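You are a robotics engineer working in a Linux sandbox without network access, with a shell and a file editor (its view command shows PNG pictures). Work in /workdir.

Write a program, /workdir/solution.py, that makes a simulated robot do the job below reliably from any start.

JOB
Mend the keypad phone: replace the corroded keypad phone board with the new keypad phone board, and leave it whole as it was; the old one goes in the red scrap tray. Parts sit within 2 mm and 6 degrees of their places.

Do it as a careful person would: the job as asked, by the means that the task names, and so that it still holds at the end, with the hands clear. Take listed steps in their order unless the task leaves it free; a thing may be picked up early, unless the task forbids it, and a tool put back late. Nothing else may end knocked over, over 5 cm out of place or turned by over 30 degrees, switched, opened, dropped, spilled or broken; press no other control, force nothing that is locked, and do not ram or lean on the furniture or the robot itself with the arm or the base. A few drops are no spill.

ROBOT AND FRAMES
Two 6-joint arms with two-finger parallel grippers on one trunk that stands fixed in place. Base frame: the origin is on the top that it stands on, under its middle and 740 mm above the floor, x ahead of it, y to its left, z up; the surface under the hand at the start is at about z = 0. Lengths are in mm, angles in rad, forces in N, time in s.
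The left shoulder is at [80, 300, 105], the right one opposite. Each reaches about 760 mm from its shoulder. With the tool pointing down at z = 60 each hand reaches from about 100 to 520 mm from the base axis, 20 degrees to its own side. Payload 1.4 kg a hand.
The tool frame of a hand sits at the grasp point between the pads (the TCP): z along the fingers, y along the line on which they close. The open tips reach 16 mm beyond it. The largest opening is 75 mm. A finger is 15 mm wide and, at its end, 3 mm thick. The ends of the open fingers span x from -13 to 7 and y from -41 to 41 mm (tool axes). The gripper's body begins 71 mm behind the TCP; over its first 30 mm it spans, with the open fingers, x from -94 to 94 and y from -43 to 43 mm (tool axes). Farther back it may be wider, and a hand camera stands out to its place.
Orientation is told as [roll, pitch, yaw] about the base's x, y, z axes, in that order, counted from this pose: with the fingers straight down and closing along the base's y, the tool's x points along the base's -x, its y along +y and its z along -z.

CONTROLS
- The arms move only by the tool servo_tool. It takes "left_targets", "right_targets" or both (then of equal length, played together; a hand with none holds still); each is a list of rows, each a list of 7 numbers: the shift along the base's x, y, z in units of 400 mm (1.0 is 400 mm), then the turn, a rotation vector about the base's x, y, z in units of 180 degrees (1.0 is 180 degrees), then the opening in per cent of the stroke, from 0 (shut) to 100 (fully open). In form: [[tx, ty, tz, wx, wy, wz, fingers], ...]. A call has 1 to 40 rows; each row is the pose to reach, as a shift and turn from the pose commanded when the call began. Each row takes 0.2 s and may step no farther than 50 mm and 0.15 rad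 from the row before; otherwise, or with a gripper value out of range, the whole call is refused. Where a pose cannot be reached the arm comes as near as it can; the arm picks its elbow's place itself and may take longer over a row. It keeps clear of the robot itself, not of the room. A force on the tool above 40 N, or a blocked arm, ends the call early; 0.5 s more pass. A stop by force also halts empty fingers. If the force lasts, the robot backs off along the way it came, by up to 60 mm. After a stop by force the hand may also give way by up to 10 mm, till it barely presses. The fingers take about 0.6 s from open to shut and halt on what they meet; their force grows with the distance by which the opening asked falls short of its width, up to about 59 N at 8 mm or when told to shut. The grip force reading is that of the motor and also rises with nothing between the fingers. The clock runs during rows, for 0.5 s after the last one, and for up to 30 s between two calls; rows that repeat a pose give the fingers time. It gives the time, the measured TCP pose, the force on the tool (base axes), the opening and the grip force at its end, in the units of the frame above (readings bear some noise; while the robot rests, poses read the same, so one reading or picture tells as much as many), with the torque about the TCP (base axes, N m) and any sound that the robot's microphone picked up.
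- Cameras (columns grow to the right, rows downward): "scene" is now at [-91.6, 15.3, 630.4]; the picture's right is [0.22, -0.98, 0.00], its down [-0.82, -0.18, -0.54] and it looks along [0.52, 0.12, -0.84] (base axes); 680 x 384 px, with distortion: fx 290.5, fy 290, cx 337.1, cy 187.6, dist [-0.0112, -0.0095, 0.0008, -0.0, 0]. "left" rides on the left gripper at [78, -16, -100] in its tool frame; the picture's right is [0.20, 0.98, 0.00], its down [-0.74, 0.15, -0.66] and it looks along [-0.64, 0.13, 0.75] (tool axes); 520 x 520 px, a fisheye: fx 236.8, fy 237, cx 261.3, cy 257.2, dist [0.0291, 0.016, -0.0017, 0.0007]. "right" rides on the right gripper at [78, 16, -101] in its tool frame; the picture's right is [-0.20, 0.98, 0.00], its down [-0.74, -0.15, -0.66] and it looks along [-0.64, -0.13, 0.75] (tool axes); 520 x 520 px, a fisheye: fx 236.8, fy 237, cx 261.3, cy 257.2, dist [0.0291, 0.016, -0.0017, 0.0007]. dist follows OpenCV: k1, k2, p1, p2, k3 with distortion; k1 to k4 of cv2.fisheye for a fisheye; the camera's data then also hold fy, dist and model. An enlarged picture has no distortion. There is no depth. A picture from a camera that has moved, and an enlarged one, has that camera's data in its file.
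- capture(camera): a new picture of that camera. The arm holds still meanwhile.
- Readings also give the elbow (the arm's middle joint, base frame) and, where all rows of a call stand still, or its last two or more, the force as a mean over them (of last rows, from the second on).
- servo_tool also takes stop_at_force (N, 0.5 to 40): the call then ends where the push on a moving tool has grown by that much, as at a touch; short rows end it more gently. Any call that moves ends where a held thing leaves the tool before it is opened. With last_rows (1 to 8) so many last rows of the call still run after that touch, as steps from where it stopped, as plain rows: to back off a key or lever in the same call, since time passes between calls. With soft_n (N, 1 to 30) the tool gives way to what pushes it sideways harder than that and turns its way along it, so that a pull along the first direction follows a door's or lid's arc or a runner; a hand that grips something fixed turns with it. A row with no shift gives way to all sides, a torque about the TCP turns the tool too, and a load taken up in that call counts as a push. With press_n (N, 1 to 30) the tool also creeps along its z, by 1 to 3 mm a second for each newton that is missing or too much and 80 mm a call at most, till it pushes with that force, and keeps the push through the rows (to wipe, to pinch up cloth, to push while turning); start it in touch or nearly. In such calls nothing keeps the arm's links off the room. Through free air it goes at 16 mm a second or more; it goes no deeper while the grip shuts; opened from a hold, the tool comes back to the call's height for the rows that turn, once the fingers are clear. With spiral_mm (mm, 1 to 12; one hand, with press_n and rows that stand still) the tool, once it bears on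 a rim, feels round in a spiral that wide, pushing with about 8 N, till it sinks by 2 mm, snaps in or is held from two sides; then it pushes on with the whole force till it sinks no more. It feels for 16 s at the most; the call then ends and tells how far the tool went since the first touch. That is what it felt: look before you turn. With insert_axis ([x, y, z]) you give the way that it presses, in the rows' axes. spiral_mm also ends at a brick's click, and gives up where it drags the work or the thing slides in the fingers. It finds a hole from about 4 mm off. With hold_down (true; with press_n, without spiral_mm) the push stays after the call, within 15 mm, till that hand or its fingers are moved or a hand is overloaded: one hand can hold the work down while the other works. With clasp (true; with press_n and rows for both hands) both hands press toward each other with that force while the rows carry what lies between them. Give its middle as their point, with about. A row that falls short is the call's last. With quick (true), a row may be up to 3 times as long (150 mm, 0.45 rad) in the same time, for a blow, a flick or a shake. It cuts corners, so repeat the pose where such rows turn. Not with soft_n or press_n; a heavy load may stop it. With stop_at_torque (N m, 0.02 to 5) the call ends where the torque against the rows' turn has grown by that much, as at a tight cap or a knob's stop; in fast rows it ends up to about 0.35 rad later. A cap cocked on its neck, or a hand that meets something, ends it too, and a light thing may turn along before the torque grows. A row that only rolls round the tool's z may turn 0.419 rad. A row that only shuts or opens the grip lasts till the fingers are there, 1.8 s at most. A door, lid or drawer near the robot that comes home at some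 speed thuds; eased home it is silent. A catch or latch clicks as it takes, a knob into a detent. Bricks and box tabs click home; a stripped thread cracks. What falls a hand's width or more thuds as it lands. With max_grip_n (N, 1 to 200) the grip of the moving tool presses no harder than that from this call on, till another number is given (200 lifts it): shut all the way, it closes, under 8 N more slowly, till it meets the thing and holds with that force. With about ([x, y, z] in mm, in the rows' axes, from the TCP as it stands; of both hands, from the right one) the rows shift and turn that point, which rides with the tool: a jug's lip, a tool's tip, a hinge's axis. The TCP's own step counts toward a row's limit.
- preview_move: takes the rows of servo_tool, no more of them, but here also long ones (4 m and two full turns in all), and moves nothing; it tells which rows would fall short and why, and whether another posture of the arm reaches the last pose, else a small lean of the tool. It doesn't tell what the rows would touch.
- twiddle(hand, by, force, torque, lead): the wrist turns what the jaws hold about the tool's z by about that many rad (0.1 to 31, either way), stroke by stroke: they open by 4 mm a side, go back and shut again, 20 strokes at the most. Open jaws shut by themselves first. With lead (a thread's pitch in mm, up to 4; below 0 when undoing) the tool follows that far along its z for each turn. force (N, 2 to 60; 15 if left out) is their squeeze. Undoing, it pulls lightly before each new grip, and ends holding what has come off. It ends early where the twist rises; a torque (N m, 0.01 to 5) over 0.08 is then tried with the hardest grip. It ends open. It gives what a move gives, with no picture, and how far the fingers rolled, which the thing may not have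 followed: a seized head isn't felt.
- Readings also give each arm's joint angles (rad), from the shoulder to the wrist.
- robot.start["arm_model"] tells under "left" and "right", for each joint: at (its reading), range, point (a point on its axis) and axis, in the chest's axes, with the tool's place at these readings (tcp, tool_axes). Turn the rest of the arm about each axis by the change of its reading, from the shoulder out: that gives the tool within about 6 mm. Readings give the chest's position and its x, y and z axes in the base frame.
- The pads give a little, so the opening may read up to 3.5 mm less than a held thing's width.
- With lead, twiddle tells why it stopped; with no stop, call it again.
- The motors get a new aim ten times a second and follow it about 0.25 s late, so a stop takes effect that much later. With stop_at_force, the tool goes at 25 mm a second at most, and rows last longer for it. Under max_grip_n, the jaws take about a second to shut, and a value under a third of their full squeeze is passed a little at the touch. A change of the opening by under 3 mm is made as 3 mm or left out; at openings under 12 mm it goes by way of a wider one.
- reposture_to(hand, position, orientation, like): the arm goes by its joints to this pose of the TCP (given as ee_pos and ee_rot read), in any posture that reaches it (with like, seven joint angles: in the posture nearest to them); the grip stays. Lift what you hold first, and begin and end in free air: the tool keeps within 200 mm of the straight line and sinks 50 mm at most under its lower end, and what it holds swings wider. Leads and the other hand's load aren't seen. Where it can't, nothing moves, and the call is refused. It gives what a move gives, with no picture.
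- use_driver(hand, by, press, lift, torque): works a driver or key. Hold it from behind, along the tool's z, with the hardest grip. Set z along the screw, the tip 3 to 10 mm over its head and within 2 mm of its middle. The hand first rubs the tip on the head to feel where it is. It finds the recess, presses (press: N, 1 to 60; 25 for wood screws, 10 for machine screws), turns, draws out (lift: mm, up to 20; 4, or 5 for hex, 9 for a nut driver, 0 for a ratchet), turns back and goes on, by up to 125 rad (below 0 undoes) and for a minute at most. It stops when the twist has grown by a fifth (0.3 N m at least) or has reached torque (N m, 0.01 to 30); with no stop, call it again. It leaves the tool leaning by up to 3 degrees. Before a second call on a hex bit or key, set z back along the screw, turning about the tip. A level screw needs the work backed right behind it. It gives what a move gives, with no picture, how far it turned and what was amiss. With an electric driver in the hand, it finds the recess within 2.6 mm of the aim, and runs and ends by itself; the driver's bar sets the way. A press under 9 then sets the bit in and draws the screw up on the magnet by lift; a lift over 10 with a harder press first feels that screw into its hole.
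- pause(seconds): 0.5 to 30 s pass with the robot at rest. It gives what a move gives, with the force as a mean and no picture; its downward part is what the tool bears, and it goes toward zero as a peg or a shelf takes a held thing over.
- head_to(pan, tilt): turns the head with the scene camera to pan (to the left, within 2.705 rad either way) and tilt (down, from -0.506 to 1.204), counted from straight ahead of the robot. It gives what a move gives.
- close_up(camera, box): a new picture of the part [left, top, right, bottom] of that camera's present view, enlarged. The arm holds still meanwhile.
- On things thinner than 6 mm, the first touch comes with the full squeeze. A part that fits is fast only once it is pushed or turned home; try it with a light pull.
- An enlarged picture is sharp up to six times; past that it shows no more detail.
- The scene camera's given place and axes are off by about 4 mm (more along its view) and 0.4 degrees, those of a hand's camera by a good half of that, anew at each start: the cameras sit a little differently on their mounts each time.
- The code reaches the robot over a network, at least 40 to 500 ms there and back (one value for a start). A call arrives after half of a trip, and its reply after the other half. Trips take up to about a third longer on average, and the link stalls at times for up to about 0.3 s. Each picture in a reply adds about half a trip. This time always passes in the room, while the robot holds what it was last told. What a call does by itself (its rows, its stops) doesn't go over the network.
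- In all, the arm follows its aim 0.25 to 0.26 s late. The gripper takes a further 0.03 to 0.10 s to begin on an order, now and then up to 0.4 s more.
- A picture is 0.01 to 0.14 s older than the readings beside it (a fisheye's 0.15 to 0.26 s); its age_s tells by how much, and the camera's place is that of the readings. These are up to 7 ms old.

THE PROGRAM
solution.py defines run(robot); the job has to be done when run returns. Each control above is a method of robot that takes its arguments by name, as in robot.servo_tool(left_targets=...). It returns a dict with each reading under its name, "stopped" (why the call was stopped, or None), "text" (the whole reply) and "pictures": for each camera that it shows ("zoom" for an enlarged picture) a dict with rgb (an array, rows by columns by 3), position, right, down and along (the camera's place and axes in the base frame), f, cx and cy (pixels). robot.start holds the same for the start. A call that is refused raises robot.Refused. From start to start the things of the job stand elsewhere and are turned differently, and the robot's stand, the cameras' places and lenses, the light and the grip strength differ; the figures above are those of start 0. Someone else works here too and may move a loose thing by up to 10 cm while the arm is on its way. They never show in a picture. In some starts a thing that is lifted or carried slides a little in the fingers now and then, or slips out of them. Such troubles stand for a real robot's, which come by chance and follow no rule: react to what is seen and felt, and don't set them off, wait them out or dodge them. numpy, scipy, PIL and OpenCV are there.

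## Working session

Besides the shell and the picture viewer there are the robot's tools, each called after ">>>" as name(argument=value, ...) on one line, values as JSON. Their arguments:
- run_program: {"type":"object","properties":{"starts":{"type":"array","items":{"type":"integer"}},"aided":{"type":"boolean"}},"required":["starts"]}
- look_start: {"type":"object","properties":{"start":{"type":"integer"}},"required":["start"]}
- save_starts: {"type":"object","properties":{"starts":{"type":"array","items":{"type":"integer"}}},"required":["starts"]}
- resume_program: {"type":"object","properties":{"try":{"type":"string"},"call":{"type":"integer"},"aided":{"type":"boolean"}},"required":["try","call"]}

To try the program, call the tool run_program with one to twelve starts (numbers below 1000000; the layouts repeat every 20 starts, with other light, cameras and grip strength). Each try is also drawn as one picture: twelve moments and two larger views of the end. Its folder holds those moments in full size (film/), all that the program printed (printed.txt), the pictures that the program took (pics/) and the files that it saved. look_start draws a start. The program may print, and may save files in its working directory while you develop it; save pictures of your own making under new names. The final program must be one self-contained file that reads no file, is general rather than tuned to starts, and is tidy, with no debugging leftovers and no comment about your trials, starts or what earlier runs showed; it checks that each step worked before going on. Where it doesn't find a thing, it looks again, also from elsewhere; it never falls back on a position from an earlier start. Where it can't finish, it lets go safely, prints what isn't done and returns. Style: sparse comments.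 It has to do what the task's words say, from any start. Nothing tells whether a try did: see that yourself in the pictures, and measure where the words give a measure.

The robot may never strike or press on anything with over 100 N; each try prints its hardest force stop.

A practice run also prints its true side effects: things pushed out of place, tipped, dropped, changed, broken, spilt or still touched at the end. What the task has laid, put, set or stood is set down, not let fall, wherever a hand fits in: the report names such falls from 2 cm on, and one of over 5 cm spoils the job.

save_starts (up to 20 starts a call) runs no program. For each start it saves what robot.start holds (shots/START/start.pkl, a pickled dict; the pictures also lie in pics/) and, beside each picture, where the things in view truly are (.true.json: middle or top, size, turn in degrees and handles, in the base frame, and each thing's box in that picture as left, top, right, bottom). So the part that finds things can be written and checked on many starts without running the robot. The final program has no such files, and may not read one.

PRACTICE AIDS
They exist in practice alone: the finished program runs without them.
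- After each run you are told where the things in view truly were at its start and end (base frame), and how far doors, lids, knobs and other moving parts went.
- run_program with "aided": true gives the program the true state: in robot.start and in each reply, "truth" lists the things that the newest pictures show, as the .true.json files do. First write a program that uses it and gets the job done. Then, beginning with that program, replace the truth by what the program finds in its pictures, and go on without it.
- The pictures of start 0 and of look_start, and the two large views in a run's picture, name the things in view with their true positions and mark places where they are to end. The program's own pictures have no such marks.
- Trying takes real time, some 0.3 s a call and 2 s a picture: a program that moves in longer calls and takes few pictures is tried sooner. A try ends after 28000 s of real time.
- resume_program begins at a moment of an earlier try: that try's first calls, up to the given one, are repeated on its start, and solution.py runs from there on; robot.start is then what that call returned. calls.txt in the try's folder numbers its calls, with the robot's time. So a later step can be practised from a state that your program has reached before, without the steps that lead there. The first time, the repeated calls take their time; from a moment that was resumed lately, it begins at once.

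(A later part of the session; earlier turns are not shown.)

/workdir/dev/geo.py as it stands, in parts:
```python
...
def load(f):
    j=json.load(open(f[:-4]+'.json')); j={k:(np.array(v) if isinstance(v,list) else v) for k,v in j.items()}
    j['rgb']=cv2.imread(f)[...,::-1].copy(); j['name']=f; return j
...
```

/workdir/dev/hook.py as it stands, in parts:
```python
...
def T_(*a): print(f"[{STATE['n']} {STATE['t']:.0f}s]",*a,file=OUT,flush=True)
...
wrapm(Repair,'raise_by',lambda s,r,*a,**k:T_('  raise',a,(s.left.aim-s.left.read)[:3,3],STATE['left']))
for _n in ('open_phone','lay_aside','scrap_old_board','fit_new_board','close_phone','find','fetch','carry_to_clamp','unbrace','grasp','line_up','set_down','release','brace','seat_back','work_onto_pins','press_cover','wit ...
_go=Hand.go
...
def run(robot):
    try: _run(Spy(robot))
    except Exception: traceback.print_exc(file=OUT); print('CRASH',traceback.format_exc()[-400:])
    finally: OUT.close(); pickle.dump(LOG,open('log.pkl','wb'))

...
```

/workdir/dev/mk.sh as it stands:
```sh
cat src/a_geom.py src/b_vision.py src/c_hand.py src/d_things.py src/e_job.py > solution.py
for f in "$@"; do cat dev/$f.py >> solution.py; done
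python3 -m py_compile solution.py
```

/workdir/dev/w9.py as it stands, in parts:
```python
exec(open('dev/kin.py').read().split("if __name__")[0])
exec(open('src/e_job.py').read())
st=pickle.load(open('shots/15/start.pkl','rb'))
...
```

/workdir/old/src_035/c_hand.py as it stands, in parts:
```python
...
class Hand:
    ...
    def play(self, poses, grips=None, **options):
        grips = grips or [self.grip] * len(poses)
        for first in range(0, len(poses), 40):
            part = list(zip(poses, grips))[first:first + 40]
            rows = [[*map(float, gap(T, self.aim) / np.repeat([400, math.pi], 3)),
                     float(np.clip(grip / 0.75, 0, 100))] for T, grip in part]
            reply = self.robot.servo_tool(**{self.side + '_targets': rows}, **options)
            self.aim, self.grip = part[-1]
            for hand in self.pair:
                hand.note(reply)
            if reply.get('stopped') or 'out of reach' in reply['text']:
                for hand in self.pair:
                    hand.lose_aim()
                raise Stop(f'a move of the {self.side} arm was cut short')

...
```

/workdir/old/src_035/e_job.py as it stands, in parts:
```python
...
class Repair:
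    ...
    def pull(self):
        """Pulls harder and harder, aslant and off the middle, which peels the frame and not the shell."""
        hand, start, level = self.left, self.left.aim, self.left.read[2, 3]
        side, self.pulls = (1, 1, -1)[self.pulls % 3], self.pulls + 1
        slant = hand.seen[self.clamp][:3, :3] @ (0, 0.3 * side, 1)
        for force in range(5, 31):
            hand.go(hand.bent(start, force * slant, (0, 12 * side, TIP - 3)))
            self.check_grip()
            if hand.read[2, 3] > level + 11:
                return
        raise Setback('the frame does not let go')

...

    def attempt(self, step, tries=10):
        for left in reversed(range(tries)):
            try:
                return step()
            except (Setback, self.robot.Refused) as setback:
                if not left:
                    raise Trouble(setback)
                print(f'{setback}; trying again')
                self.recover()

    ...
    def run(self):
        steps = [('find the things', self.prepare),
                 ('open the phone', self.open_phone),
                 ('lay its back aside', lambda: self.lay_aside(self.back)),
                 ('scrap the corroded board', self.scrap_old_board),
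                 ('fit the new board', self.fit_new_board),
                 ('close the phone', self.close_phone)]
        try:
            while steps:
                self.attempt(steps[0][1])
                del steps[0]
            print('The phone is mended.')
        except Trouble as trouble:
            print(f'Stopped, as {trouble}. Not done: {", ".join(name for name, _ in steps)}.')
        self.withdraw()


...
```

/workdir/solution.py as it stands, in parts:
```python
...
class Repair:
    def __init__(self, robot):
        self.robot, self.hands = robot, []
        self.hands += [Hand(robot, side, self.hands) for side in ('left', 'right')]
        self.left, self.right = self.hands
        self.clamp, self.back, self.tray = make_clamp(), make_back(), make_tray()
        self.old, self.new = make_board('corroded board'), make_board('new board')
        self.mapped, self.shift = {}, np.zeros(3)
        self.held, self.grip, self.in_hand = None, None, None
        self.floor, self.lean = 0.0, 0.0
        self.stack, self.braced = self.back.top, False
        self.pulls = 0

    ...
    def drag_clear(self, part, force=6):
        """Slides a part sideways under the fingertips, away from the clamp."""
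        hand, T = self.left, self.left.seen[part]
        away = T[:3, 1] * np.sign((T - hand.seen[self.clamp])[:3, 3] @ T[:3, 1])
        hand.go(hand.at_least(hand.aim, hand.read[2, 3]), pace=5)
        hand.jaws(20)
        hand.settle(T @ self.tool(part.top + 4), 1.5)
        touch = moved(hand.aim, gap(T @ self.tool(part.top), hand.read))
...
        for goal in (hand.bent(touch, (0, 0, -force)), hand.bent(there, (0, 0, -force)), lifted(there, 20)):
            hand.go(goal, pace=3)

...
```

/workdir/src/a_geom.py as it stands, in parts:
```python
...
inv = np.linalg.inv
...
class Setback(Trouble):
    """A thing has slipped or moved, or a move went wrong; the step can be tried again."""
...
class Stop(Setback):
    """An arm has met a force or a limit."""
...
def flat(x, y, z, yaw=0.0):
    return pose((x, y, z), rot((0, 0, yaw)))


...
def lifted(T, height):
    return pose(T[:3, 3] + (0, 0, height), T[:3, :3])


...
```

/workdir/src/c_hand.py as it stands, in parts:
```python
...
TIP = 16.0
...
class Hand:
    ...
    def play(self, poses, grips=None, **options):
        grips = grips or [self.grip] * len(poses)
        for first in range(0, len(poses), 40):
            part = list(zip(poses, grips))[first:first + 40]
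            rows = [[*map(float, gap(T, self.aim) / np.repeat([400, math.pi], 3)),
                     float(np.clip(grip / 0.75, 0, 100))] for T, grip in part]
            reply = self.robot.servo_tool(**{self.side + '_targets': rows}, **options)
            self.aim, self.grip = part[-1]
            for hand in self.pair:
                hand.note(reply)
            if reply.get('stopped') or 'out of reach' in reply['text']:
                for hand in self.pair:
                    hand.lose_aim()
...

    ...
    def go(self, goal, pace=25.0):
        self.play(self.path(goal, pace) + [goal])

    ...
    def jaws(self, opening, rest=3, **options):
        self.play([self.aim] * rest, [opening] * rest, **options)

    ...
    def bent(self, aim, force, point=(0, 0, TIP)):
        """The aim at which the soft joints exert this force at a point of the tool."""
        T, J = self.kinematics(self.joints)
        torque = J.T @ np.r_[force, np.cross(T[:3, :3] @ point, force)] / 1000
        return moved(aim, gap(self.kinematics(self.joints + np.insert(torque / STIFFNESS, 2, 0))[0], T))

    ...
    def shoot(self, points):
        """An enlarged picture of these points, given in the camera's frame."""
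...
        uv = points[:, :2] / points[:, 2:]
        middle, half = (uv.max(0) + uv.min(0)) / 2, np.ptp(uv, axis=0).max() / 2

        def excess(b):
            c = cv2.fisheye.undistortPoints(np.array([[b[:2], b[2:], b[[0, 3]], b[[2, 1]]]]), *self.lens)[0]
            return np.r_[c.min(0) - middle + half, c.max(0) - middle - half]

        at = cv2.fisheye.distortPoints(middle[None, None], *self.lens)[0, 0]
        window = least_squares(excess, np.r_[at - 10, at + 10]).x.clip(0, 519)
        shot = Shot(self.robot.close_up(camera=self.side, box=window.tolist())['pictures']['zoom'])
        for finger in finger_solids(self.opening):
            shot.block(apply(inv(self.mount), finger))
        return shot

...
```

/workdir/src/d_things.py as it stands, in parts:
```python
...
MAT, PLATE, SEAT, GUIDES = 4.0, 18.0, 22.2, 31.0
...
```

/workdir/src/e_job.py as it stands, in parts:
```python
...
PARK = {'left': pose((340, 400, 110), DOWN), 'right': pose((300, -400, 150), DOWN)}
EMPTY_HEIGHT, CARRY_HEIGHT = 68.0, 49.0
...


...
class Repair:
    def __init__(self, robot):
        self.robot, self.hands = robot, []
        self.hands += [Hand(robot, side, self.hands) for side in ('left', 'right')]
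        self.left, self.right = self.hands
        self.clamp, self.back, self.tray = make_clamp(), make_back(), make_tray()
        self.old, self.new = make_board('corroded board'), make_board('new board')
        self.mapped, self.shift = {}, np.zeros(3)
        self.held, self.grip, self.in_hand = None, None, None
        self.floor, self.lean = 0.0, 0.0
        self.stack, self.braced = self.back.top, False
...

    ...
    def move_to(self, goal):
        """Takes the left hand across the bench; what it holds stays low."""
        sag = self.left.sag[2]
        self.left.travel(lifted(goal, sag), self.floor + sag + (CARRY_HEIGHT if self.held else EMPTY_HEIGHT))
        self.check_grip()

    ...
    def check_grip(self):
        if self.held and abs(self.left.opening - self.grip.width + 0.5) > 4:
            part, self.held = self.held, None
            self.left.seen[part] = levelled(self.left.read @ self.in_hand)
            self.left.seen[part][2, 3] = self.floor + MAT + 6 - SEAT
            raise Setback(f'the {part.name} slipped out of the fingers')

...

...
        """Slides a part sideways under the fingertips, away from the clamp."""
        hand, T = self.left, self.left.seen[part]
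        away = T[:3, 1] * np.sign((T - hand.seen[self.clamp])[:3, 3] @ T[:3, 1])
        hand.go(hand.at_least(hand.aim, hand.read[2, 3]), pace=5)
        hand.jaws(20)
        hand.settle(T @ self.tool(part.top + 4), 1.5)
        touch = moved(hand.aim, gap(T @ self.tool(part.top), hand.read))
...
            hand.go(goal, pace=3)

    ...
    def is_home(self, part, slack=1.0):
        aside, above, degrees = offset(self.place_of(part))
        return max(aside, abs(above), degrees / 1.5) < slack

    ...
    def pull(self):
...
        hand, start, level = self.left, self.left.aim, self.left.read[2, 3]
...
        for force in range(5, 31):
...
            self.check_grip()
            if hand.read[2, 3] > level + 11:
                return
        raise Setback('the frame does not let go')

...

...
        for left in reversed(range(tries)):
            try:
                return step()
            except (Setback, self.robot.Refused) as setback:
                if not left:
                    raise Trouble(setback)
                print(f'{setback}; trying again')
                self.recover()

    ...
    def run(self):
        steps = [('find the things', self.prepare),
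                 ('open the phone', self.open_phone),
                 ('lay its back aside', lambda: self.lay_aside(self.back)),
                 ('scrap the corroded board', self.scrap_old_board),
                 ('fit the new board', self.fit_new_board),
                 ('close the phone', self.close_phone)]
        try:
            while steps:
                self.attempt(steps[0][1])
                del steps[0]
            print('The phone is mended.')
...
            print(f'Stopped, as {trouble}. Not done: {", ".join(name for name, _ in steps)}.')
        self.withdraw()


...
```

```bash
cd /workdir; for s in 200 117; do echo == $s; grep -n -A32 "> pull" runs/035_start$s/trace.txt | grep -E "pull|HEARD|shows|m l" | cut -c1-210; done
```

```text
== 200
26:[29 59s] > pull
27-[30 60s]   pull 8.2 41.2 [ 0.5 -1.2 -3.7]
28-[31 61s]   pull 9.8 41.3 [-0.1 -1.7 -5.2]
29-[32 62s]   pull 11.3 41.4 [-1.4 -1.4 -7. ]
30-[33 63s]   pull 12.5 41.9 [ 2.6 -4.7 -5.9]
31-[34 64s]   pull 14.4 41.7 [-1.5 -1.4 -7.3]
32-[35 65s]   pull 15.9 41.8 [-0.6 -2.  -9.5]
33-[36 66s]   pull 17.5 41.9 [  0.   -3.8 -10.2]
34-[37 67s]   pull 19.2 41.9 [ -1.6  -2.8 -11.5]
35-[38 68s]   pull 20.8 42.0 [ -1.6  -4.4 -12.6]
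36-[39 69s] HEARD pop
37-[39 69s]   pull 2.7 61.8 [-0.3  0.6 -0.1]
39-[41 71s]   m l ['phone', 'back '] 1.00/152 0.95/434 tip [-0.91 45.79 46.98] [ 0.3  0.1 -0.1]  rel [-0.71 45.75 23.51  0.19  0.17 -0.16]  inhand [ 0.2  -0.05  0.54 -0.12  0.11 -0.03] f [ 0.3 -0.1 -0.8] op 46.
40-[42 71s] shows False
45-[47 84s]   m l ['phone', 'back '] 0.99/149 1.00/441 tip [ 1.83  2.57 50.97] [ 0.1 -1.   0.1]  rel [ 2.97  2.7  26.98  0.48 -0.54  0.23]  inhand [ 1.1   0.13 -0.02  0.41  0.47  0.11] f [-1.1  1.4 -1.2] op 46.
48-[49 88s]   m l ['phone', 'back '] 0.99/147 1.00/423 tip [-1.59 -0.69 42.46] [-0.5 -0.3 -0.3]  rel [-0.48 -0.6  18.46 -0.08  0.15 -0.22]  inhand [ 1.11  0.12 -0.01  0.41  0.47  0.1 ] f [ 0.6 -0.5 -1.7] op 46.
50-[51 92s]   m l ['phone', 'back '] 0.99/148 1.00/439 tip [-1.96 -0.31 35.88] [-0.2 -0.4  0. ]  rel [-0.85 -0.17 11.88  0.22  0.1   0.15]  inhand [ 1.09  0.14 -0.01  0.42  0.48  0.12] f [ 0.3 -0.2  0. ] op 46.
51-[53 101s]   m l ['phone', 'back '] 1.00/152 1.00/469 tip [-0.85 -0.3  24.91] [-0.5 -0.5 -0.2]  rel [-0.6  -0.31  1.44 -0.55 -0.54 -0.21]  inhand [ 0.23  0.    0.53 -0.03  0.01 -0.01] f [-0.3  0.7  4.9] op 46
52-[54 103s] HEARD snap
80:[84 168s] > pull
81-[85 169s]   pull 7.3 41.4 [ 0.8 -2.7 -3.8]
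82-[86 170s]   pull 8.8 41.5 [-0.8 -0.8 -5.5]
83-[87 171s]   pull 10.4 41.6 [ 0.2 -3.  -4.4]
84-[88 172s]   pull 11.9 41.7 [ 1.  -2.9 -5.3]
85-[89 173s]   pull 13.5 41.8 [-1.6 -2.4 -8.3]
86-[90 174s]   pull 15.1 41.9 [ 0.6 -2.2 -8.8]
87-[91 175s]   pull 16.8 41.9 [ -1.1  -2.3 -11. ]
88-[92 176s]   pull 18.3 42.0 [ -1.   -4.5 -10.4]
89-[93 177s]   pull 19.9 42.1 [  0.   -3.8 -11.7]
90-[94 178s]   pull 21.5 42.2 [ -1.3  -3.2 -12.5]
91-[95 179s]   pull 23.1 42.3 [ -1.   -3.1 -13.2]
92-[96 180s]   pull 25.0 42.1 [ -1.3  -3.7 -14.1]
93-[97 181s]   pull 26.6 42.2 [ -1.3  -4.5 -15.4]
94-[98 182s]   pull 28.2 42.3 [  0.7  -5.9 -14.9]
95-[99 183s]   pull 29.8 42.4 [ -0.2  -5.3 -16.9]
96-[100 184s]   pull 31.2 42.7 [ -0.6  -5.4 -16.8]
97-[101 185s]   pull 32.6 43.0 [  0.1  -7.5 -17.1]
98-[102 186s] HEARD pop, pop
99-[102 186s]   pull 28.4 49.0 [ 0.5 -5.1 -5.7]
100-[103 187s]   pull 5.1 74.0 [-0.5  0.2 -1.2]
102-[105 188s]   m l ['phone', 'back '] 1.00/152 0.94/432 tip [ 0.09 43.97 48.75] [ 0.5  0.2 -1.2]  rel [ 0.78 43.97 25.14  0.57  0.19 -1.29]  inhand [ 0.69  0.01  0.39  0.04 -0.01 -0.06] f [-0.8  0.4 -1.2] op 
103-[106 188s] shows False
108-[111 202s]   m l ['phone', 'back '] 0.97/146 1.00/437 tip [ 1.48  3.11 49.9 ] [ 0.1 -0.8 -0. ]  rel [ 2.22  3.13 26.24  0.18 -0.86 -0.08]  inhand [ 0.71  0.01  0.33  0.07 -0.05 -0.06] f [ 0.2  0.  -0.1] op 
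111-[114 210s]   m l ['phone', 'back '] 0.95/143 1.00/427 tip [-1.62 -1.27 41.87] [-0.1  0.4  0.4]  rel [-0.94 -1.29 18.2  -0.12  0.38  0.29]  inhand [ 0.69 -0.03  0.34  0.03 -0.03 -0.09] f [ 0.8 -0.5 -1.5] op 
112-[116 214s]   m l ['phone', 'back '] 0.95/144 1.00/425 tip [-0.22 -0.07 42.2 ] [0.  0.  0.1]  rel [ 0.5  -0.08 18.53  0.07 -0.02  0.01]  inhand [ 0.72 -0.01  0.34  0.04 -0.04 -0.08] f [ 0.9  0.6 -1. ] op 46.
145:[152 297s] > pull
146-[153 298s]   pull 9.1 41.5 [-1.2  1.5 -5.4]
147-[154 299s]   pull 11.2 41.6 [-0.3  1.6 -5.9]
148-[155 300s]   pull 13.2 41.7 [ 0.9  1.6 -5.9]
149-[156 301s]   pull 15.1 41.9 [-1.4  2.6 -8.3]
150-[157 302s]   pull 17.2 41.9 [ 0.5  1.9 -9. ]
151-[158 303s]   pull 19.4 41.9 [ 1.3  3.4 -9.3]
152-[159 304s]   pull 21.5 42.0 [ -0.6   3.7 -10.8]
153-[160 305s]   pull 23.6 42.1 [  0.4   4.  -12.3]
154-[161 306s]   pull 25.8 42.2 [  1.1   2.9 -12.5]
155-[162 306s] HEARD pop
156-[162 306s]   pull 10.2 60.1 [-0.4  0.1 -2.2]
158-[164 308s]   m l ['phone', 'back '] 1.00/152 0.93/430 tip [ 0.49 43.58 47.84] [ 0.1  0.4 -0. ]  rel [ 0.53 43.59 24.2  -0.03  0.57 -0.28]  inhand [ 0.06  0.    0.37 -0.08  0.21 -0.25] f [ 1.5 -0.4 -0.3] op 
159-[165 308s] shows True
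164-[169 321s]   m l ['back '] 0.94/143 tip [-0.06  0.03 23.65] [-0.  -0.2  0.2]   inhand [ 0.06 -0.03  0.35  0.01  0.2  -0.24] f [ 1.2 -0.4 -0.8] op 46.4
167-[173 326s]   m l ['back '] 1.00/152 tip [-0.97 -0.12 24.11] [-0.4 -0.6  0.1]   inhand [ 0.95  0.14 -0.11  0.43  0.6  -0.09] f [0.3 0.  0.5] op 46.4
175-[183 343s]   m l ['back '] 1.00/214 tip [-2.51  2.85 42.32] [-0.9 -0.9  0.5]   f [-0.6  0.6 -0.1] op 56.5
== 117
26:[33 76s] > pull
27-[34 77s]   pull 6.6 40.2 [-2.1 -0.6 -5.3]
28-[35 78s]   pull 7.7 40.4 [-0.5 -1.  -6.6]
29-[36 79s]   pull 9.1 40.4 [-0.8 -2.1 -7.1]
30-[37 80s]   pull 10.3 40.5 [-0.3 -2.6 -7.9]
31-[38 81s]   pull 11.5 40.6 [-0.7 -2.4 -9.2]
32-[39 82s]   pull 12.7 40.7 [-1.5 -1.9 -8.2]
33-[40 84s]   pull 14.0 40.8 [ -0.5  -3.8 -10. ]
34-[41 85s]   pull 15.3 40.9 [ -1.5  -2.6 -10.8]
35-[42 86s]   pull 16.6 41.0 [ -0.5  -3.1 -12.9]
36-[43 87s]   pull 17.8 41.1 [  0.6  -4.3 -13.5]
37-[44 88s]   pull 19.1 41.2 [ -0.2  -3.5 -14.5]
38-[45 89s]   pull 20.4 41.2 [  0.1  -5.1 -14. ]
39-[46 90s]   pull 21.7 41.3 [  0.3  -2.9 -14.9]
40-[47 91s]   pull 23.1 41.4 [ -0.9  -3.6 -16.9]
41-[48 92s] HEARD pop
42-[48 92s]   pull 7.1 58.8 [ 0.2 -0.7 -2. ]
44-[50 94s]   m l ['phone', 'back '] 0.99/150 0.95/437 tip [-0.12 41.71 50.42] [-0.6 -0.7 -0.5]  rel [-0.35 41.71 26.9  -0.43 -0.62 -0.49]  inhand [-0.25  0.02  0.49  0.21  0.05  0.06] f [-0.2 -0.4  0.5] op 46.
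45-[51 94s] shows False
50-[56 110s]   m l ['phone', 'back '] 0.97/145 0.95/413 tip [ 2.62  0.13 47.53] [ 0.  -0.3  0.3]  rel [ 2.36  0.17 24.07  0.28 -0.21  0.33]  inhand [-0.27  0.03  0.54  0.25  0.04  0.07] f [-1.7  1.2 -1.3] op 46
53-[58 114s]   m l ['phone', 'back '] 0.96/145 1.00/428 tip [ 0.94  0.36 41.5 ] [-0.3 -0.1  0.2]  rel [ 0.67  0.37 17.99 -0.14 -0.06  0.27]  inhand [-0.27  0.01  0.49  0.2   0.04  0.06] f [-0.6 -0.4 -0.8] op 46
55-[60 118s]   m l ['phone', 'back '] 0.95/143 1.00/439 tip [ 0.31 -0.1  35.69] [-0.1  0.  -0.2]  rel [ 0.04 -0.07 12.22  0.17  0.05 -0.15]  inhand [-0.27  0.03  0.53  0.26  0.04  0.07] f [0.4 0.3 0.1] op 46.6
56-[62 126s]   m l ['phone', 'back '] 0.97/146 1.00/465 tip [-0.21 -0.31 24.86] [-0.5 -0.1 -0.2]  rel [-0.43 -0.27  1.51 -0.25 -0.23 -0.08]  inhand [-0.22  0.05  0.65  0.21 -0.16  0.09] f [ 0.8 -1.6  8.5] op 46
57-[63 129s] HEARD snap
85:[94 200s] > pull
86-[95 201s]   pull 6.0 40.9 [-0.2 -2.2 -4.2]
87-[96 202s]   pull 7.4 40.9 [-1.5 -2.2 -4.4]
88-[97 203s]   pull 8.6 41.0 [-0.7 -2.4 -5.6]
89-[98 204s]   pull 9.8 41.1 [-0.5 -1.3 -6.2]
90-[99 205s]   pull 11.2 41.1 [-0.9 -3.3 -7.6]
91-[100 206s]   pull 12.4 41.2 [-1.6 -2.2 -8.4]
92-[101 208s]   pull 13.7 41.3 [ -0.9  -3.5 -10. ]
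93-[102 209s]   pull 14.9 41.4 [ -0.4  -2.5 -10.9]
94-[103 210s]   pull 16.3 41.4 [ -0.6  -1.3 -11.9]
95-[104 211s]   pull 17.6 41.5 [ -0.3  -4.5 -13. ]
96-[105 212s]   pull 18.8 41.6 [ -0.4  -4.6 -13.2]
97-[106 213s]   pull 20.0 41.9 [ -0.7  -4.1 -15.4]
98-[107 214s]   pull 21.2 42.0 [ -0.9  -3.9 -15. ]
99-[108 215s] HEARD pop
100-[108 215s]   pull 22.4 42.2 [  0.1  -5.9 -15.8]
101-[109 216s]   pull 23.7 42.3 [  0.1  -5.  -16.2]
102-[110 217s]   pull 25.0 42.4 [  1.1  -4.8 -16.6]
103-[111 218s]   pull 26.4 42.4 [  0.2  -6.  -17.1]
104-[112 220s] HEARD pop
105-[112 220s]   pull 3.6 66.8 [-3.5  1.3 -1.3]
107-[114 222s]   m l ['phone', 'back '] 0.99/151 0.93/423 tip [-1.89 41.23 51.05] [ 0.2 -0.2 -0.9]  rel [-1.99 41.19 27.09 -0.1  -0.02 -1.03]  inhand [-0.11 -0.04  0.04 -0.26  0.2  -0.11] f [ 0.4 -0.5  0.2] op 
108-[115 222s] shows True
113-[119 235s]   m l ['back '] 0.93/141 tip [ 0.08  0.01 24.04] [ 0.1 -0.1  0.1]   inhand [-0.08 -0.01 -0.04 -0.12  0.15 -0.11] f [ 0.2 -1.2  0.3] op 46.6
116-[123 239s]   m l ['back '] 0.96/147 tip [ 0.11  0.08 23.87] [ 1.  -0.1  0.1]   inhand [-0.12 -0.11  0.13 -0.98  0.13 -0.11] f [ 0.   0.7 -0.4] op 46.6
```

```bash
cd /workdir; python3 - <<'E'
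p='src/e_job.py'; s=open(p).read()
s=s.replace("def drag_clear(self, part, force=12):","def drag_clear(self, part):")
s=s.replace("hand.bent(touch, (0, 0, -force)), hand.bent(there, (0, 0, -force)), lifted(there, 20)","hand.bent(touch, (0, 0, -12)), hand.bent(there, (0, 0, -12)), lifted(there, 20)")
s=s.replace("EMPTY_HEIGHT, CARRY_HEIGHT = 68.0, 49.0\n","""EMPTY_HEIGHT, CARRY_HEIGHT = 68.0, 49.0
# Ways to pull at the frame: the force's sideways share, and the point of the tool where it acts.
PULLS = [(0.3, (0, 12, 13)), (0.0, (-30, 0, 13)), (-0.3, (0, -12, 13))]
""")
s=s.replace("self.pulls = 0","self.pulls = cycle(PULLS)")
s=s.replace('''        """Pulls harder and harder, aslant and off the middle, which peels the frame and not the shell."""
        hand, start, level = self.left, self.left.aim, self.left.read[2, 3]
        side, self.pulls = (1, 1, -1)[self.pulls % 3], self.pulls + 1
        slant = hand.seen[self.clamp][:3, :3] @ (0, 0.3 * side, 1)
        for force in range(5, 31):
            hand.go(hand.bent(start, force * slant, (0, 12 * side, TIP - 3)))
''','''        """Pulls harder and harder, off the middle, so as to peel the frame from the shell."""
        hand, start, level = self.left, self.left.aim, self.left.read[2, 3]
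        sideways, point = next(self.pulls)
        direction = hand.seen[self.clamp][:3, :3] @ (0, sideways, 1)
        for force in range(5, 31):
            hand.go(hand.bent(start, force * direction, point))
''')
s=s.replace("def attempt(self, step, tries=10):","def attempt(self, step, tries=12):")
s=s.replace("        except Trouble as trouble:\n            print(f'Stopped","        except Exception as trouble:\n            print(f'Stopped")
open(p,'w').write(s)
p='src/c_hand.py'; s=open(p).read()
s=s.replace('''                raise Stop(f'a move of the {self.side} arm was cut short')''','''                raise Stop(f'the {self.side} arm was stopped ({reply.get("stopped") or "out of reach"})')''')
s=s.replace('''        uv = points[:, :2] / points[:, 2:]
''','''        if points[:, 2].min() < 20:
            raise Setback(f'the {self.side} camera is not over the work')
        uv = points[:, :2] / points[:, 2:]
''')
open(p,'w').write(s)
E
sed -n '/def grasp/,/def release/p' src/e_job.py; for s in 4 13 7 9 18; do python3 - <<E
import json,glob
for f in glob.glob('shots/$s/pics/*scene.true.json'):
    j=json.load(open(f)); j=j if isinstance(j,list) else j.get('things',j)
    print($s,[(x['name'],x.get('centre') or x.get('middle'),x.get('yaw')) for x in j if 'tray' in x['name'] and 'centre' in x or 'clamp' in x['name']])
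E
done
```

```text
    def grasp(self, part, grip, *nearby):
        hand, along = self.left, pose((grip.x, 0, 0))
        hand.grip = grip.width + 9
        for z, within in ((part.top + 14, 1.5), (part.top + 4, 0.8), *[(grip.z, 0.5)] * 3):
            hand.settle(hand.seen[part] @ along @ self.tool(z), within)
            if apply(inv(hand.seen[part]) @ hand.read, (0, 0, TIP))[2] > max(z + 3, part.top - 3):
                raise NoRoom(f'the fingers find no room beside the {part.name}')
            self.measure(hand, part, *nearby)
            miss = gap(hand.seen[part] @ along @ self.tool(grip.z), hand.read)
            if abs(miss[2]) < 0.6 and max(abs(miss) * EVEN) < 1.5:
                break
        hand.jaws(0, rest=8, max_grip_n=part.force)
        self.held, self.grip, self.in_hand = part, grip, inv(hand.read) @ hand.seen[part]
        self.check_grip()

    def raise_by(self, height, pace=3):
        self.left.go(lifted(self.left.aim, height), pace)
        self.check_grip()

    def drag_clear(self, part):
        """Slides a part sideways under the fingertips, away from the clamp."""
        hand, T = self.left, self.left.seen[part]
        away = T[:3, 1] * np.sign((T - hand.seen[self.clamp])[:3, 3] @ T[:3, 1])
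        hand.go(hand.at_least(hand.aim, hand.read[2, 3]), pace=5)
        hand.jaws(20)
        hand.settle(T @ self.tool(part.top + 4), 1.5)
        touch = moved(hand.aim, gap(T @ self.tool(part.top), hand.read))
        there = pose(35 * away) @ touch
        for goal in (hand.bent(touch, (0, 0, -12)), hand.bent(there, (0, 0, -12)), lifted(there, 20)):
            hand.go(goal, pace=3)

    def take(self, part):
        try:
            self.grasp(part, next(part.grips))
        except NoRoom:
            if part is self.back:
                self.drag_clear(part)
            raise
        self.raise_by(16)
        self.measure(self.left, part)

    def fetch(self, part):
        """Makes sure that the left hand holds the part, and knows how."""
        if self.held is part:
            self.measure(self.left, part)
        else:
            self.find(part)
            self.take(part)

    def release(self, room=9):
4 [('phone clamp', [331.0, 88.0, 18.0], -55.0), ('red scrap tray', [343.0, -140.0, 14.0], -90.0)]
13 [('phone clamp', [320.0, 111.0, 18.0], -109.0), ('red scrap tray', [345.0, -120.0, 14.0], -90.0)]
7 [('phone clamp', [367.0, 154.0, 18.0], -132.0), ('red scrap tray', [337.0, -141.0, 14.0], -89.0)]
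9 [('phone clamp', [336.0, 150.0, 18.0], -70.0), ('red scrap tray', [334.0, -169.0, 14.0], -88.0)]
18 [('phone clamp', [313.0, 98.0, 18.0], -127.0), ('red scrap tray', [275.0, -154.0, 14.0], -90.0)]
```

```bash
cd /workdir; cat > dev/x7.py <<'E'

# fault injection: each part is let go once or twice at a random place along its way
class X(Repair):
    def drop(self,tag,ys):
        if tag in self.done or not self.held: return
        self.done.add(tag); L=self.left; R=self.rng
        x,y,a=R.uniform(-25,25),R.uniform(*ys),R.uniform(-.25,.25)
        if R.random()<.4: y=np.sign(y)*R.uniform(56,74); a*=.3
        T_('DROP',tag,round(x),round(y),round(a,2)); print('DROP',tag,round(x),round(y),end='; ')
        self.move_to(L.seen[self.clamp]@flat(x,y,CARRY_HEIGHT-SEAT,a)@inv(self.in_hand))
        L.jaws(self.grip.width+16,rest=4); L.go(lifted(L.aim,14)); L.jaws(0,rest=6)
        self.check_grip()
    def find(self,thing):
        if self.held is self.old and thing is self.tray: self.drop('old',(-110,15))
        return Repair.find(self,thing)
    def carry_to_clamp(self):
        if self.held is self.new: self.drop('new',(-15,100))
        if self.held is self.back and self.new in self.left.seen and self.is_home(self.new,3): self.drop('back2',(-90,90))
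        return Repair.carry_to_clamp(self)
    def free_spot(self):
        self.drop('back1',(-90,90))
        return Repair.free_spot(self)
def _run(robot):
    r=X(robot); r.done=set(); r.rng=np.random.default_rng(int(abs(robot.start['left_ee_pos'][2]*1000+robot.start['right_ee_pos'][1]*10))); r.run()
E
sed -i "s/'search','pull')/'search','pull','drag_clear')/" dev/hook.py; sh dev/mk.sh hook x7
```

```text
(no output)
```

>>> run_program(starts=[309,318,304,307,313,306], aided=true)

```text
start 309: the program ran to its end; ended at 530 s after 261 calls; force stops 0; side effects: none; picture: runs/039_start309/film.png
truly, at the start (base frame, mm): phone clamp middle [336.0, 150.0, 18.0], turned -70.0 degrees; new keypad phone board middle [322.0, 271.0, 15.0], turned -88.0 degrees; blue front shell middle [336.0, 150.0, 22.0], turned -70.0 degrees; black middle frame middle [336.0, 150.0, 26.0], turned -70.0 degrees; blue battery cover middle [336.0, 150.0, 31.0], turned -70.0 degrees; red scrap tray inside top [334.0, -169.0, 8.0], turned -88.0 degrees; red scrap tray middle [334.0, -169.0, 14.0], turned -88.0 degrees; water damage lesson board middle [347.0, 101.0, 7.0], turned -88.0 degrees; leaflet middle [642.0, 136.0, 133.0], turned -91.0 degrees
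truly, at the end (base frame, mm): phone clamp middle [336.0, 150.0, 18.0], turned -70.0 degrees; new keypad phone board middle [336.0, 150.0, 24.0], turned -70.0 degrees; blue front shell middle [336.0, 150.0, 22.0], turned -70.0 degrees; black middle frame middle [336.0, 150.0, 26.0], turned -70.0 degrees; blue battery cover middle [336.0, 150.0, 31.0], turned -70.0 degrees; corroded keypad phone board middle [333.0, -172.0, 10.0], turned -88.0 degrees; red scrap tray inside top [334.0, -169.0, 8.0], turned -88.0 degrees; red scrap tray middle [334.0, -169.0, 14.0], turned -88.0 degrees; water damage lesson board middle [346.0, 101.0, 7.0], turned -88.0 degrees; leaflet middle [642.0, 136.0, 133.0], turned -91.0 degrees
16F DROP back1 -10 57; the back of the phone slipped out of the fingers; trying again
DROP old -3 59; the corroded board slipped out of the fingers; trying again
DROP new -21 70; the new board slipped out of the fingers; trying again
The phone is mended.

start 318: the program ran to its end; ended at 755 s after 324 calls; force stops 0; side effects: none; picture: runs/039_start318/film.png
truly, at the start (base frame, mm): phone clamp middle [313.0, 98.0, 18.0], turned -127.0 degrees; new keypad phone board middle [273.0, 286.0, 15.0], turned -90.0 degrees; blue front shell middle [313.0, 98.0, 22.0], turned -127.0 degrees; black middle frame middle [313.0, 98.0, 26.0], turned -127.0 degrees; blue battery cover middle [313.0, 98.0, 31.0], turned -127.0 degrees; red scrap tray inside top [275.0, -154.0, 8.0], turned -90.0 degrees; red scrap tray middle [275.0, -154.0, 14.0], turned -90.0 degrees; water damage lesson board middle [294.0, 116.0, 7.0], turned -90.0 degrees; leaflet middle [587.0, 85.0, 133.0], turned -92.0 degrees
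truly, at the end (base frame, mm): phone clamp middle [313.0, 99.0, 18.0], turned -127.0 degrees; new keypad phone board middle [313.0, 98.0, 24.0], turned -127.0 degrees; blue front shell middle [313.0, 99.0, 22.0], turned -127.0 degrees; black middle frame middle [313.0, 99.0, 26.0], turned -127.0 degrees; blue battery cover middle [313.0, 99.0, 31.0], turned -127.0 degrees; corroded keypad phone board middle [276.0, -156.0, 10.0], turned -90.0 degrees; red scrap tray inside top [275.0, -154.0, 8.0], turned -90.0 degrees; red scrap tray middle [275.0, -154.0, 14.0], turned -90.0 degrees; water damage lesson board middle [294.0, 116.0, 7.0], turned -90.0 degrees; leaflet middle [587.0, 85.0, 133.0], turned -92.0 degrees
11S the shell came out of the clamp with the frame; trying again
16F DROP back1 5 -65; the back of the phone slipped out of the fingers; trying again
DROP old -9 -66; the corroded board slipped out of the fingers; trying again
DROP new -17 69; the new board slipped out of the fingers; trying again
The phone is mended.

start 304: the program ran to its end; ended at 324 s after 204 calls; force stops 0; side effects: none; picture: runs/039_start304/film.png
truly, at the start (base frame, mm): phone clamp middle [331.0, 88.0, 18.0], turned -55.0 degrees; new keypad phone board middle [340.0, 300.0, 15.0], turned -90.0 degrees; blue front shell middle [331.0, 88.0, 22.0], turned -55.0 degrees; black middle frame middle [331.0, 88.0, 26.0], turned -55.0 degrees; blue battery cover middle [331.0, 88.0, 31.0], turned -55.0 degrees; red scrap tray inside top [343.0, -140.0, 8.0], turned -90.0 degrees; water damage lesson board middle [361.0, 130.0, 7.0], turned -90.0 degrees; red scrap tray middle [343.0, -140.0, 14.0], turned -90.0 degrees; leaflet middle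 [642.0, 174.0, 133.0], turned -90.0 degrees
truly, at the end (base frame, mm): phone clamp middle [331.0, 88.0, 18.0], turned -54.0 degrees; new keypad phone board middle [340.0, 300.0, 15.0], turned -90.0 degrees; blue front shell middle [331.0, 88.0, 22.0], turned -54.0 degrees; black middle frame middle [389.0, 59.0, 17.0], turned -57.0 degrees; blue battery cover middle [390.0, 57.0, 23.0], turned -57.0 degrees; corroded keypad phone board middle [331.0, 89.0, 24.0], turned -55.0 degrees; red scrap tray inside top [343.0, -140.0, 8.0], turned -90.0 degrees; water damage lesson board middle [362.0, 130.0, 7.0], turned -90.0 degrees; red scrap tray middle [343.0, -140.0, 14.0], turned -90.0 degrees; leaflet middle [642.0, 174.0, 133.0], turned -90.0 degrees
16S the shell came out of the clamp with the frame; trying again
13F DROP back1 24 -60; the back of the phone slipped out of the fingers; trying again
REACH 130 row 2 (row 2: joint 4 at its end (1 is at the shoulder); short by 5.0 mm and 0.035 rad)
the left arm was stopped (out of reach); trying again
the left hand has not arrived; trying again
REACH 144 row 2 (row 2: joint 4 at its end (1 is at the shoulder); short by 7.0 mm and 0.052 rad)
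the left arm was stopped (out of reach); trying again
the left hand has not arrived; trying again
REACH 158 row 2 (row 2: joint 4 at its end (1 is at the shoulder); short by 5.0 mm and 0.035 rad)
the left arm was stopped (out of reach); trying again
REACH 160 row 2 (row 2: joint 4 at its end (1 is at the shoulder); short by 5.0 mm and 0.0 rad)
REACH 165 row 2 (row 2: joint 4 at its end (1 is at the shoulder); short by 4.0 mm and 0.035 rad)
the left arm was stopped (out of reach); trying again
REACH 172 row 1 (row 1: joint 4 at its end (1 is at the shoulder); short by 4.0 mm and 0.035 rad)
the left arm was stopped (out of reach); trying again
REACH 179 row 2 (row 2: joint 4 at its end (1 is at the shoulder); short by 9.0 mm and 0.087 rad)
the left arm was stopped (out of reach); trying again
REACH 186 row 1 (row 1: joint 4 at its end (1 is at the shoulder); short by 3.0 mm and 0.035 rad)
the left arm was stopped (out of reach); trying again
REACH 193 row 2 (row 2: joint 4 at its end (1 is at the shoulder); short by 12.0 mm and 0.087 rad)
the left arm was stopped (out of reach); trying again
Stopped, as the left hand has not arrived. Not done: lay its back aside, scrap the corroded board, fit the new board, close the phone.

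start 307: the program ran to its end; ended at 624 s after 317 calls; force stops 0; side effects: none; picture: runs/039_start307/film.png
truly, at the start (base frame, mm): phone clamp middle [367.0, 154.0, 18.0], turned -132.0 degrees; new keypad phone board middle [329.0, 299.0, 15.0], turned -89.0 degrees; blue front shell middle [367.0, 154.0, 22.0], turned -132.0 degrees; black middle frame middle [367.0, 154.0, 26.0], turned -132.0 degrees; blue battery cover middle [367.0, 154.0, 31.0], turned -132.0 degrees; red scrap tray inside top [337.0, -141.0, 8.0], turned -89.0 degrees; red scrap tray middle [337.0, -141.0, 14.0], turned -89.0 degrees; water damage lesson board middle [352.0, 130.0, 7.0], turned -89.0 degrees; leaflet middle [635.0, 150.0, 133.0], turned -90.0 degrees
truly, at the end (base frame, mm): phone clamp middle [367.0, 154.0, 18.0], turned -132.0 degrees; new keypad phone board middle [367.0, 154.0, 24.0], turned -133.0 degrees; blue front shell middle [367.0, 154.0, 22.0], turned -132.0 degrees; black middle frame middle [367.0, 154.0, 26.0], turned -132.0 degrees; blue battery cover middle [367.0, 154.0, 31.0], turned -132.0 degrees; corroded keypad phone board middle [338.0, -142.0, 10.0], turned -89.0 degrees; red scrap tray inside top [337.0, -141.0, 8.0], turned -89.0 degrees; water damage lesson board middle [352.0, 130.0, 7.0], turned -89.0 degrees; red scrap tray middle [337.0, -141.0, 14.0], turned -89.0 degrees; leaflet middle [635.0, 150.0, 133.0], turned -90.0 degrees
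16F DROP back1 10 -9; the back of the phone slipped out of the fingers; trying again
DROP old 0 -26; the corroded board slipped out of the fingers; trying again
DROP new -22 -7; the new board slipped out of the fingers; trying again
DROP back2 15 64; the back of the phone slipped out of the fingers; trying again
the back has not snapped home; trying again
The phone is mended.

start 313: the program ran to its end; ended at 785 s after 311 calls; force stops 0; side effects: none; picture: runs/039_start313/film.png
truly, at the start (base frame, mm): phone clamp middle [320.0, 111.0, 18.0], turned -109.0 degrees; new keypad phone board middle [345.0, 320.0, 15.0], turned -90.0 degrees; blue front shell middle [320.0, 111.0, 22.0], turned -109.0 degrees; black middle frame middle [320.0, 111.0, 26.0], turned -109.0 degrees; blue battery cover middle [320.0, 111.0, 31.0], turned -109.0 degrees; red scrap tray inside top [345.0, -120.0, 8.0], turned -90.0 degrees; water damage lesson board middle [365.0, 150.0, 7.0], turned -90.0 degrees; red scrap tray middle [345.0, -120.0, 14.0], turned -90.0 degrees; leaflet middle [635.0, 150.0, 133.0], turned -90.0 degrees
truly, at the end (base frame, mm): phone clamp middle [320.0, 111.0, 18.0], turned -109.0 degrees; small display module middle [345.0, 103.0, 21.0], turned -109.0 degrees; rubber key sheet middle [296.0, 119.0, 21.0], turned -109.0 degrees; new keypad phone board middle [345.0, 320.0, 15.0], turned -90.0 degrees; blue front shell middle [320.0, 111.0, 22.0], turned -109.0 degrees; black middle frame middle [292.0, 410.0, 8.0], turned -88.0 degrees; blue battery cover middle [292.0, 410.0, 13.0], turned -88.0 degrees; corroded keypad phone board middle [266.0, 53.0, 6.0], turned -95.0 degrees; red scrap tray inside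 top [345.0, -120.0, 8.0], turned -90.0 degrees; water damage lesson board middle [365.0, 150.0, 7.0], turned -90.0 degrees; red scrap tray middle [345.0, -120.0, 14.0], turned -90.0 degrees; leaflet middle [635.0, 150.0, 133.0], turned -90.0 degrees
3F DROP back1 12 -65; the back of the phone slipped out of the fingers; trying again
STOP 69 stopped in row 5 (left hand): the held thing left the tool; the commanded pose is now the 
the left arm was stopped (stopped in row 5 (left hand): the held thing left the tool; the commanded pose is now the measured one); trying again
REACH 78 row 8 (row 8: joint 4 at its end (1 is at the shoulder); short by 8.0 mm and 0.035 rad)
the left arm was stopped (out of reach); trying again
DROP old -22 -84; the corroded board slipped out of the fingers; trying again
STOP 161 stopped in row 3 (left hand): the held thing left the tool; the commanded pose is now the 
the left arm was stopped (stopped in row 3 (left hand): the held thing left the tool; the commanded pose is now the measured one); trying again
STOP 198 stopped in row 3 (left hand): the held thing left the tool; the commanded pose is now the 
the left arm was stopped (stopped in row 3 (left hand): the held thing left the tool; the commanded pose is now the measured one); trying again
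the fingers find no room beside the corroded board; trying again
the fingers find no room beside the corroded board; trying again
the fingers find no room beside the corroded board; trying again
the fingers find no room beside the corroded board; trying again
the fingers find no room beside the corroded board; trying again
the fingers find no room beside the corroded board; trying again
the fingers find no room beside the corroded board; trying again
the fingers find no room beside the corroded board; trying again
Stopped, as the fingers find no room beside the corroded board. Not done: scrap the corroded board, fit the new board, close the phone.

start 306: the program ran to its end; ended at 435 s after 231 calls; force stops 0; side effects: none; picture: runs/039_start306/film.png
truly, at the start (base frame, mm): phone clamp middle [393.0, 69.0, 18.0], turned -109.0 degrees; new keypad phone board middle [339.0, 322.0, 15.0], turned -91.0 degrees; blue front shell middle [393.0, 69.0, 22.0], turned -109.0 degrees; black middle frame middle [393.0, 69.0, 26.0], turned -109.0 degrees; blue battery cover middle [393.0, 69.0, 31.0], turned -109.0 degrees; red scrap tray inside top [330.0, -118.0, 8.0], turned -91.0 degrees; water damage lesson board middle [355.0, 152.0, 7.0], turned -91.0 degrees; red scrap tray middle [330.0, -118.0, 14.0], turned -91.0 degrees; leaflet middle [638.0, 77.0, 133.0], turned -91.0 degrees
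truly, at the end (base frame, mm): phone clamp middle [393.0, 70.0, 18.0], turned -109.0 degrees; small display module middle [418.0, 61.0, 21.0], turned -109.0 degrees; rubber key sheet middle [370.0, 78.0, 21.0], turned -109.0 degrees; new keypad phone board middle [339.0, 322.0, 15.0], turned -91.0 degrees; blue front shell middle [393.0, 70.0, 22.0], turned -109.0 degrees; black middle frame middle [271.0, 189.0, 8.0], turned -91.0 degrees; blue battery cover middle [269.0, 189.0, 14.0], turned -92.0 degrees; corroded keypad phone board middle [376.0, 2.0, 13.0], turned -110.0 degrees; red scrap tray inside top [330.0, -118.0, 8.0], turned -91.0 degrees; water damage lesson board middle [355.0, 152.0, 7.0], turned -91.0 degrees; red scrap tray middle [330.0, -118.0, 14.0], turned -91.0 degrees; leaflet middle [638.0, 77.0, 133.0], turned -91.0 degrees
STOP 46 stopped in row 2 (left hand): the held thing left the tool; the commanded pose is now the 
the left arm was stopped (stopped in row 2 (left hand): the held thing left the tool; the commanded pose is now the measured one); trying again
F DROP back1 -22 -84; the back of the phone slipped out of the fingers; trying again
DROP old 3 -69; the corroded board slipped out of the fingers; trying again
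REACH 157 row 2 (row 2: joint 4 at its end (1 is at the shoulder); short by 7.0 mm and 0.052 rad)
the left arm was stopped (out of reach); trying again
REACH 164 row 2 (row 2: joint 4 at its end (1 is at the shoulder); short by 5.0 mm and 0.035 rad)
the left arm was stopped (out of reach); trying again
REACH 171 row 4 (row 4: joint 4 at its end (1 is at the shoulder); short by 16.0 mm and 0.105 rad)
the left arm was stopped (out of reach); trying again
REACH 178 row 2 (row 2: joint 4 at its end (1 is at the shoulder); short by 7.0 mm and 0.035 rad)
the left arm was stopped (out of reach); trying again
REACH 185 row 2 (row 2: joint 4 at its end (1 is at the shoulder); short by 7.0 mm and 0.035 rad)
the left arm was stopped (out of reach); trying again
REACH 192 row 4 (row 4: joint 4 at its end (1 is at the shoulder); short by 16.0 mm and 0.105 rad)
the left arm was stopped (out of reach); trying again
REACH 199 row 2 (row 2: joint 4 at its end (1 is at the shoulder); short by 7.0 mm and 0.035 rad)
the left arm was stopped (out of reach); trying again
REACH 206 row 2 (row 2: joint 4 at its end (1 is at the shoulder); short by 7.0 mm and 0.035 rad)
the left arm was stopped (out of reach); trying again
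REACH 213 row 4 (row 4: joint 4 at its end (1 is at the shoulder); short by 16.0 mm and 0.105 rad)
the left arm was stopped (out of reach); trying again
REACH 220 row 2 (row 2: joint 4 at its end (1 is at the shoulder); short by 7.0 mm and 0.035 rad)
the left arm was stopped (out of reach); trying again
REACH 227 row 2 (row 2: joint 4 at its end (1 is at the shoulder); short by 5.0 mm and 0.035 rad)
Stopped, as the left arm was stopped (out of reach). Not done: scrap the corroded board, fit the new board, close the phone.
```

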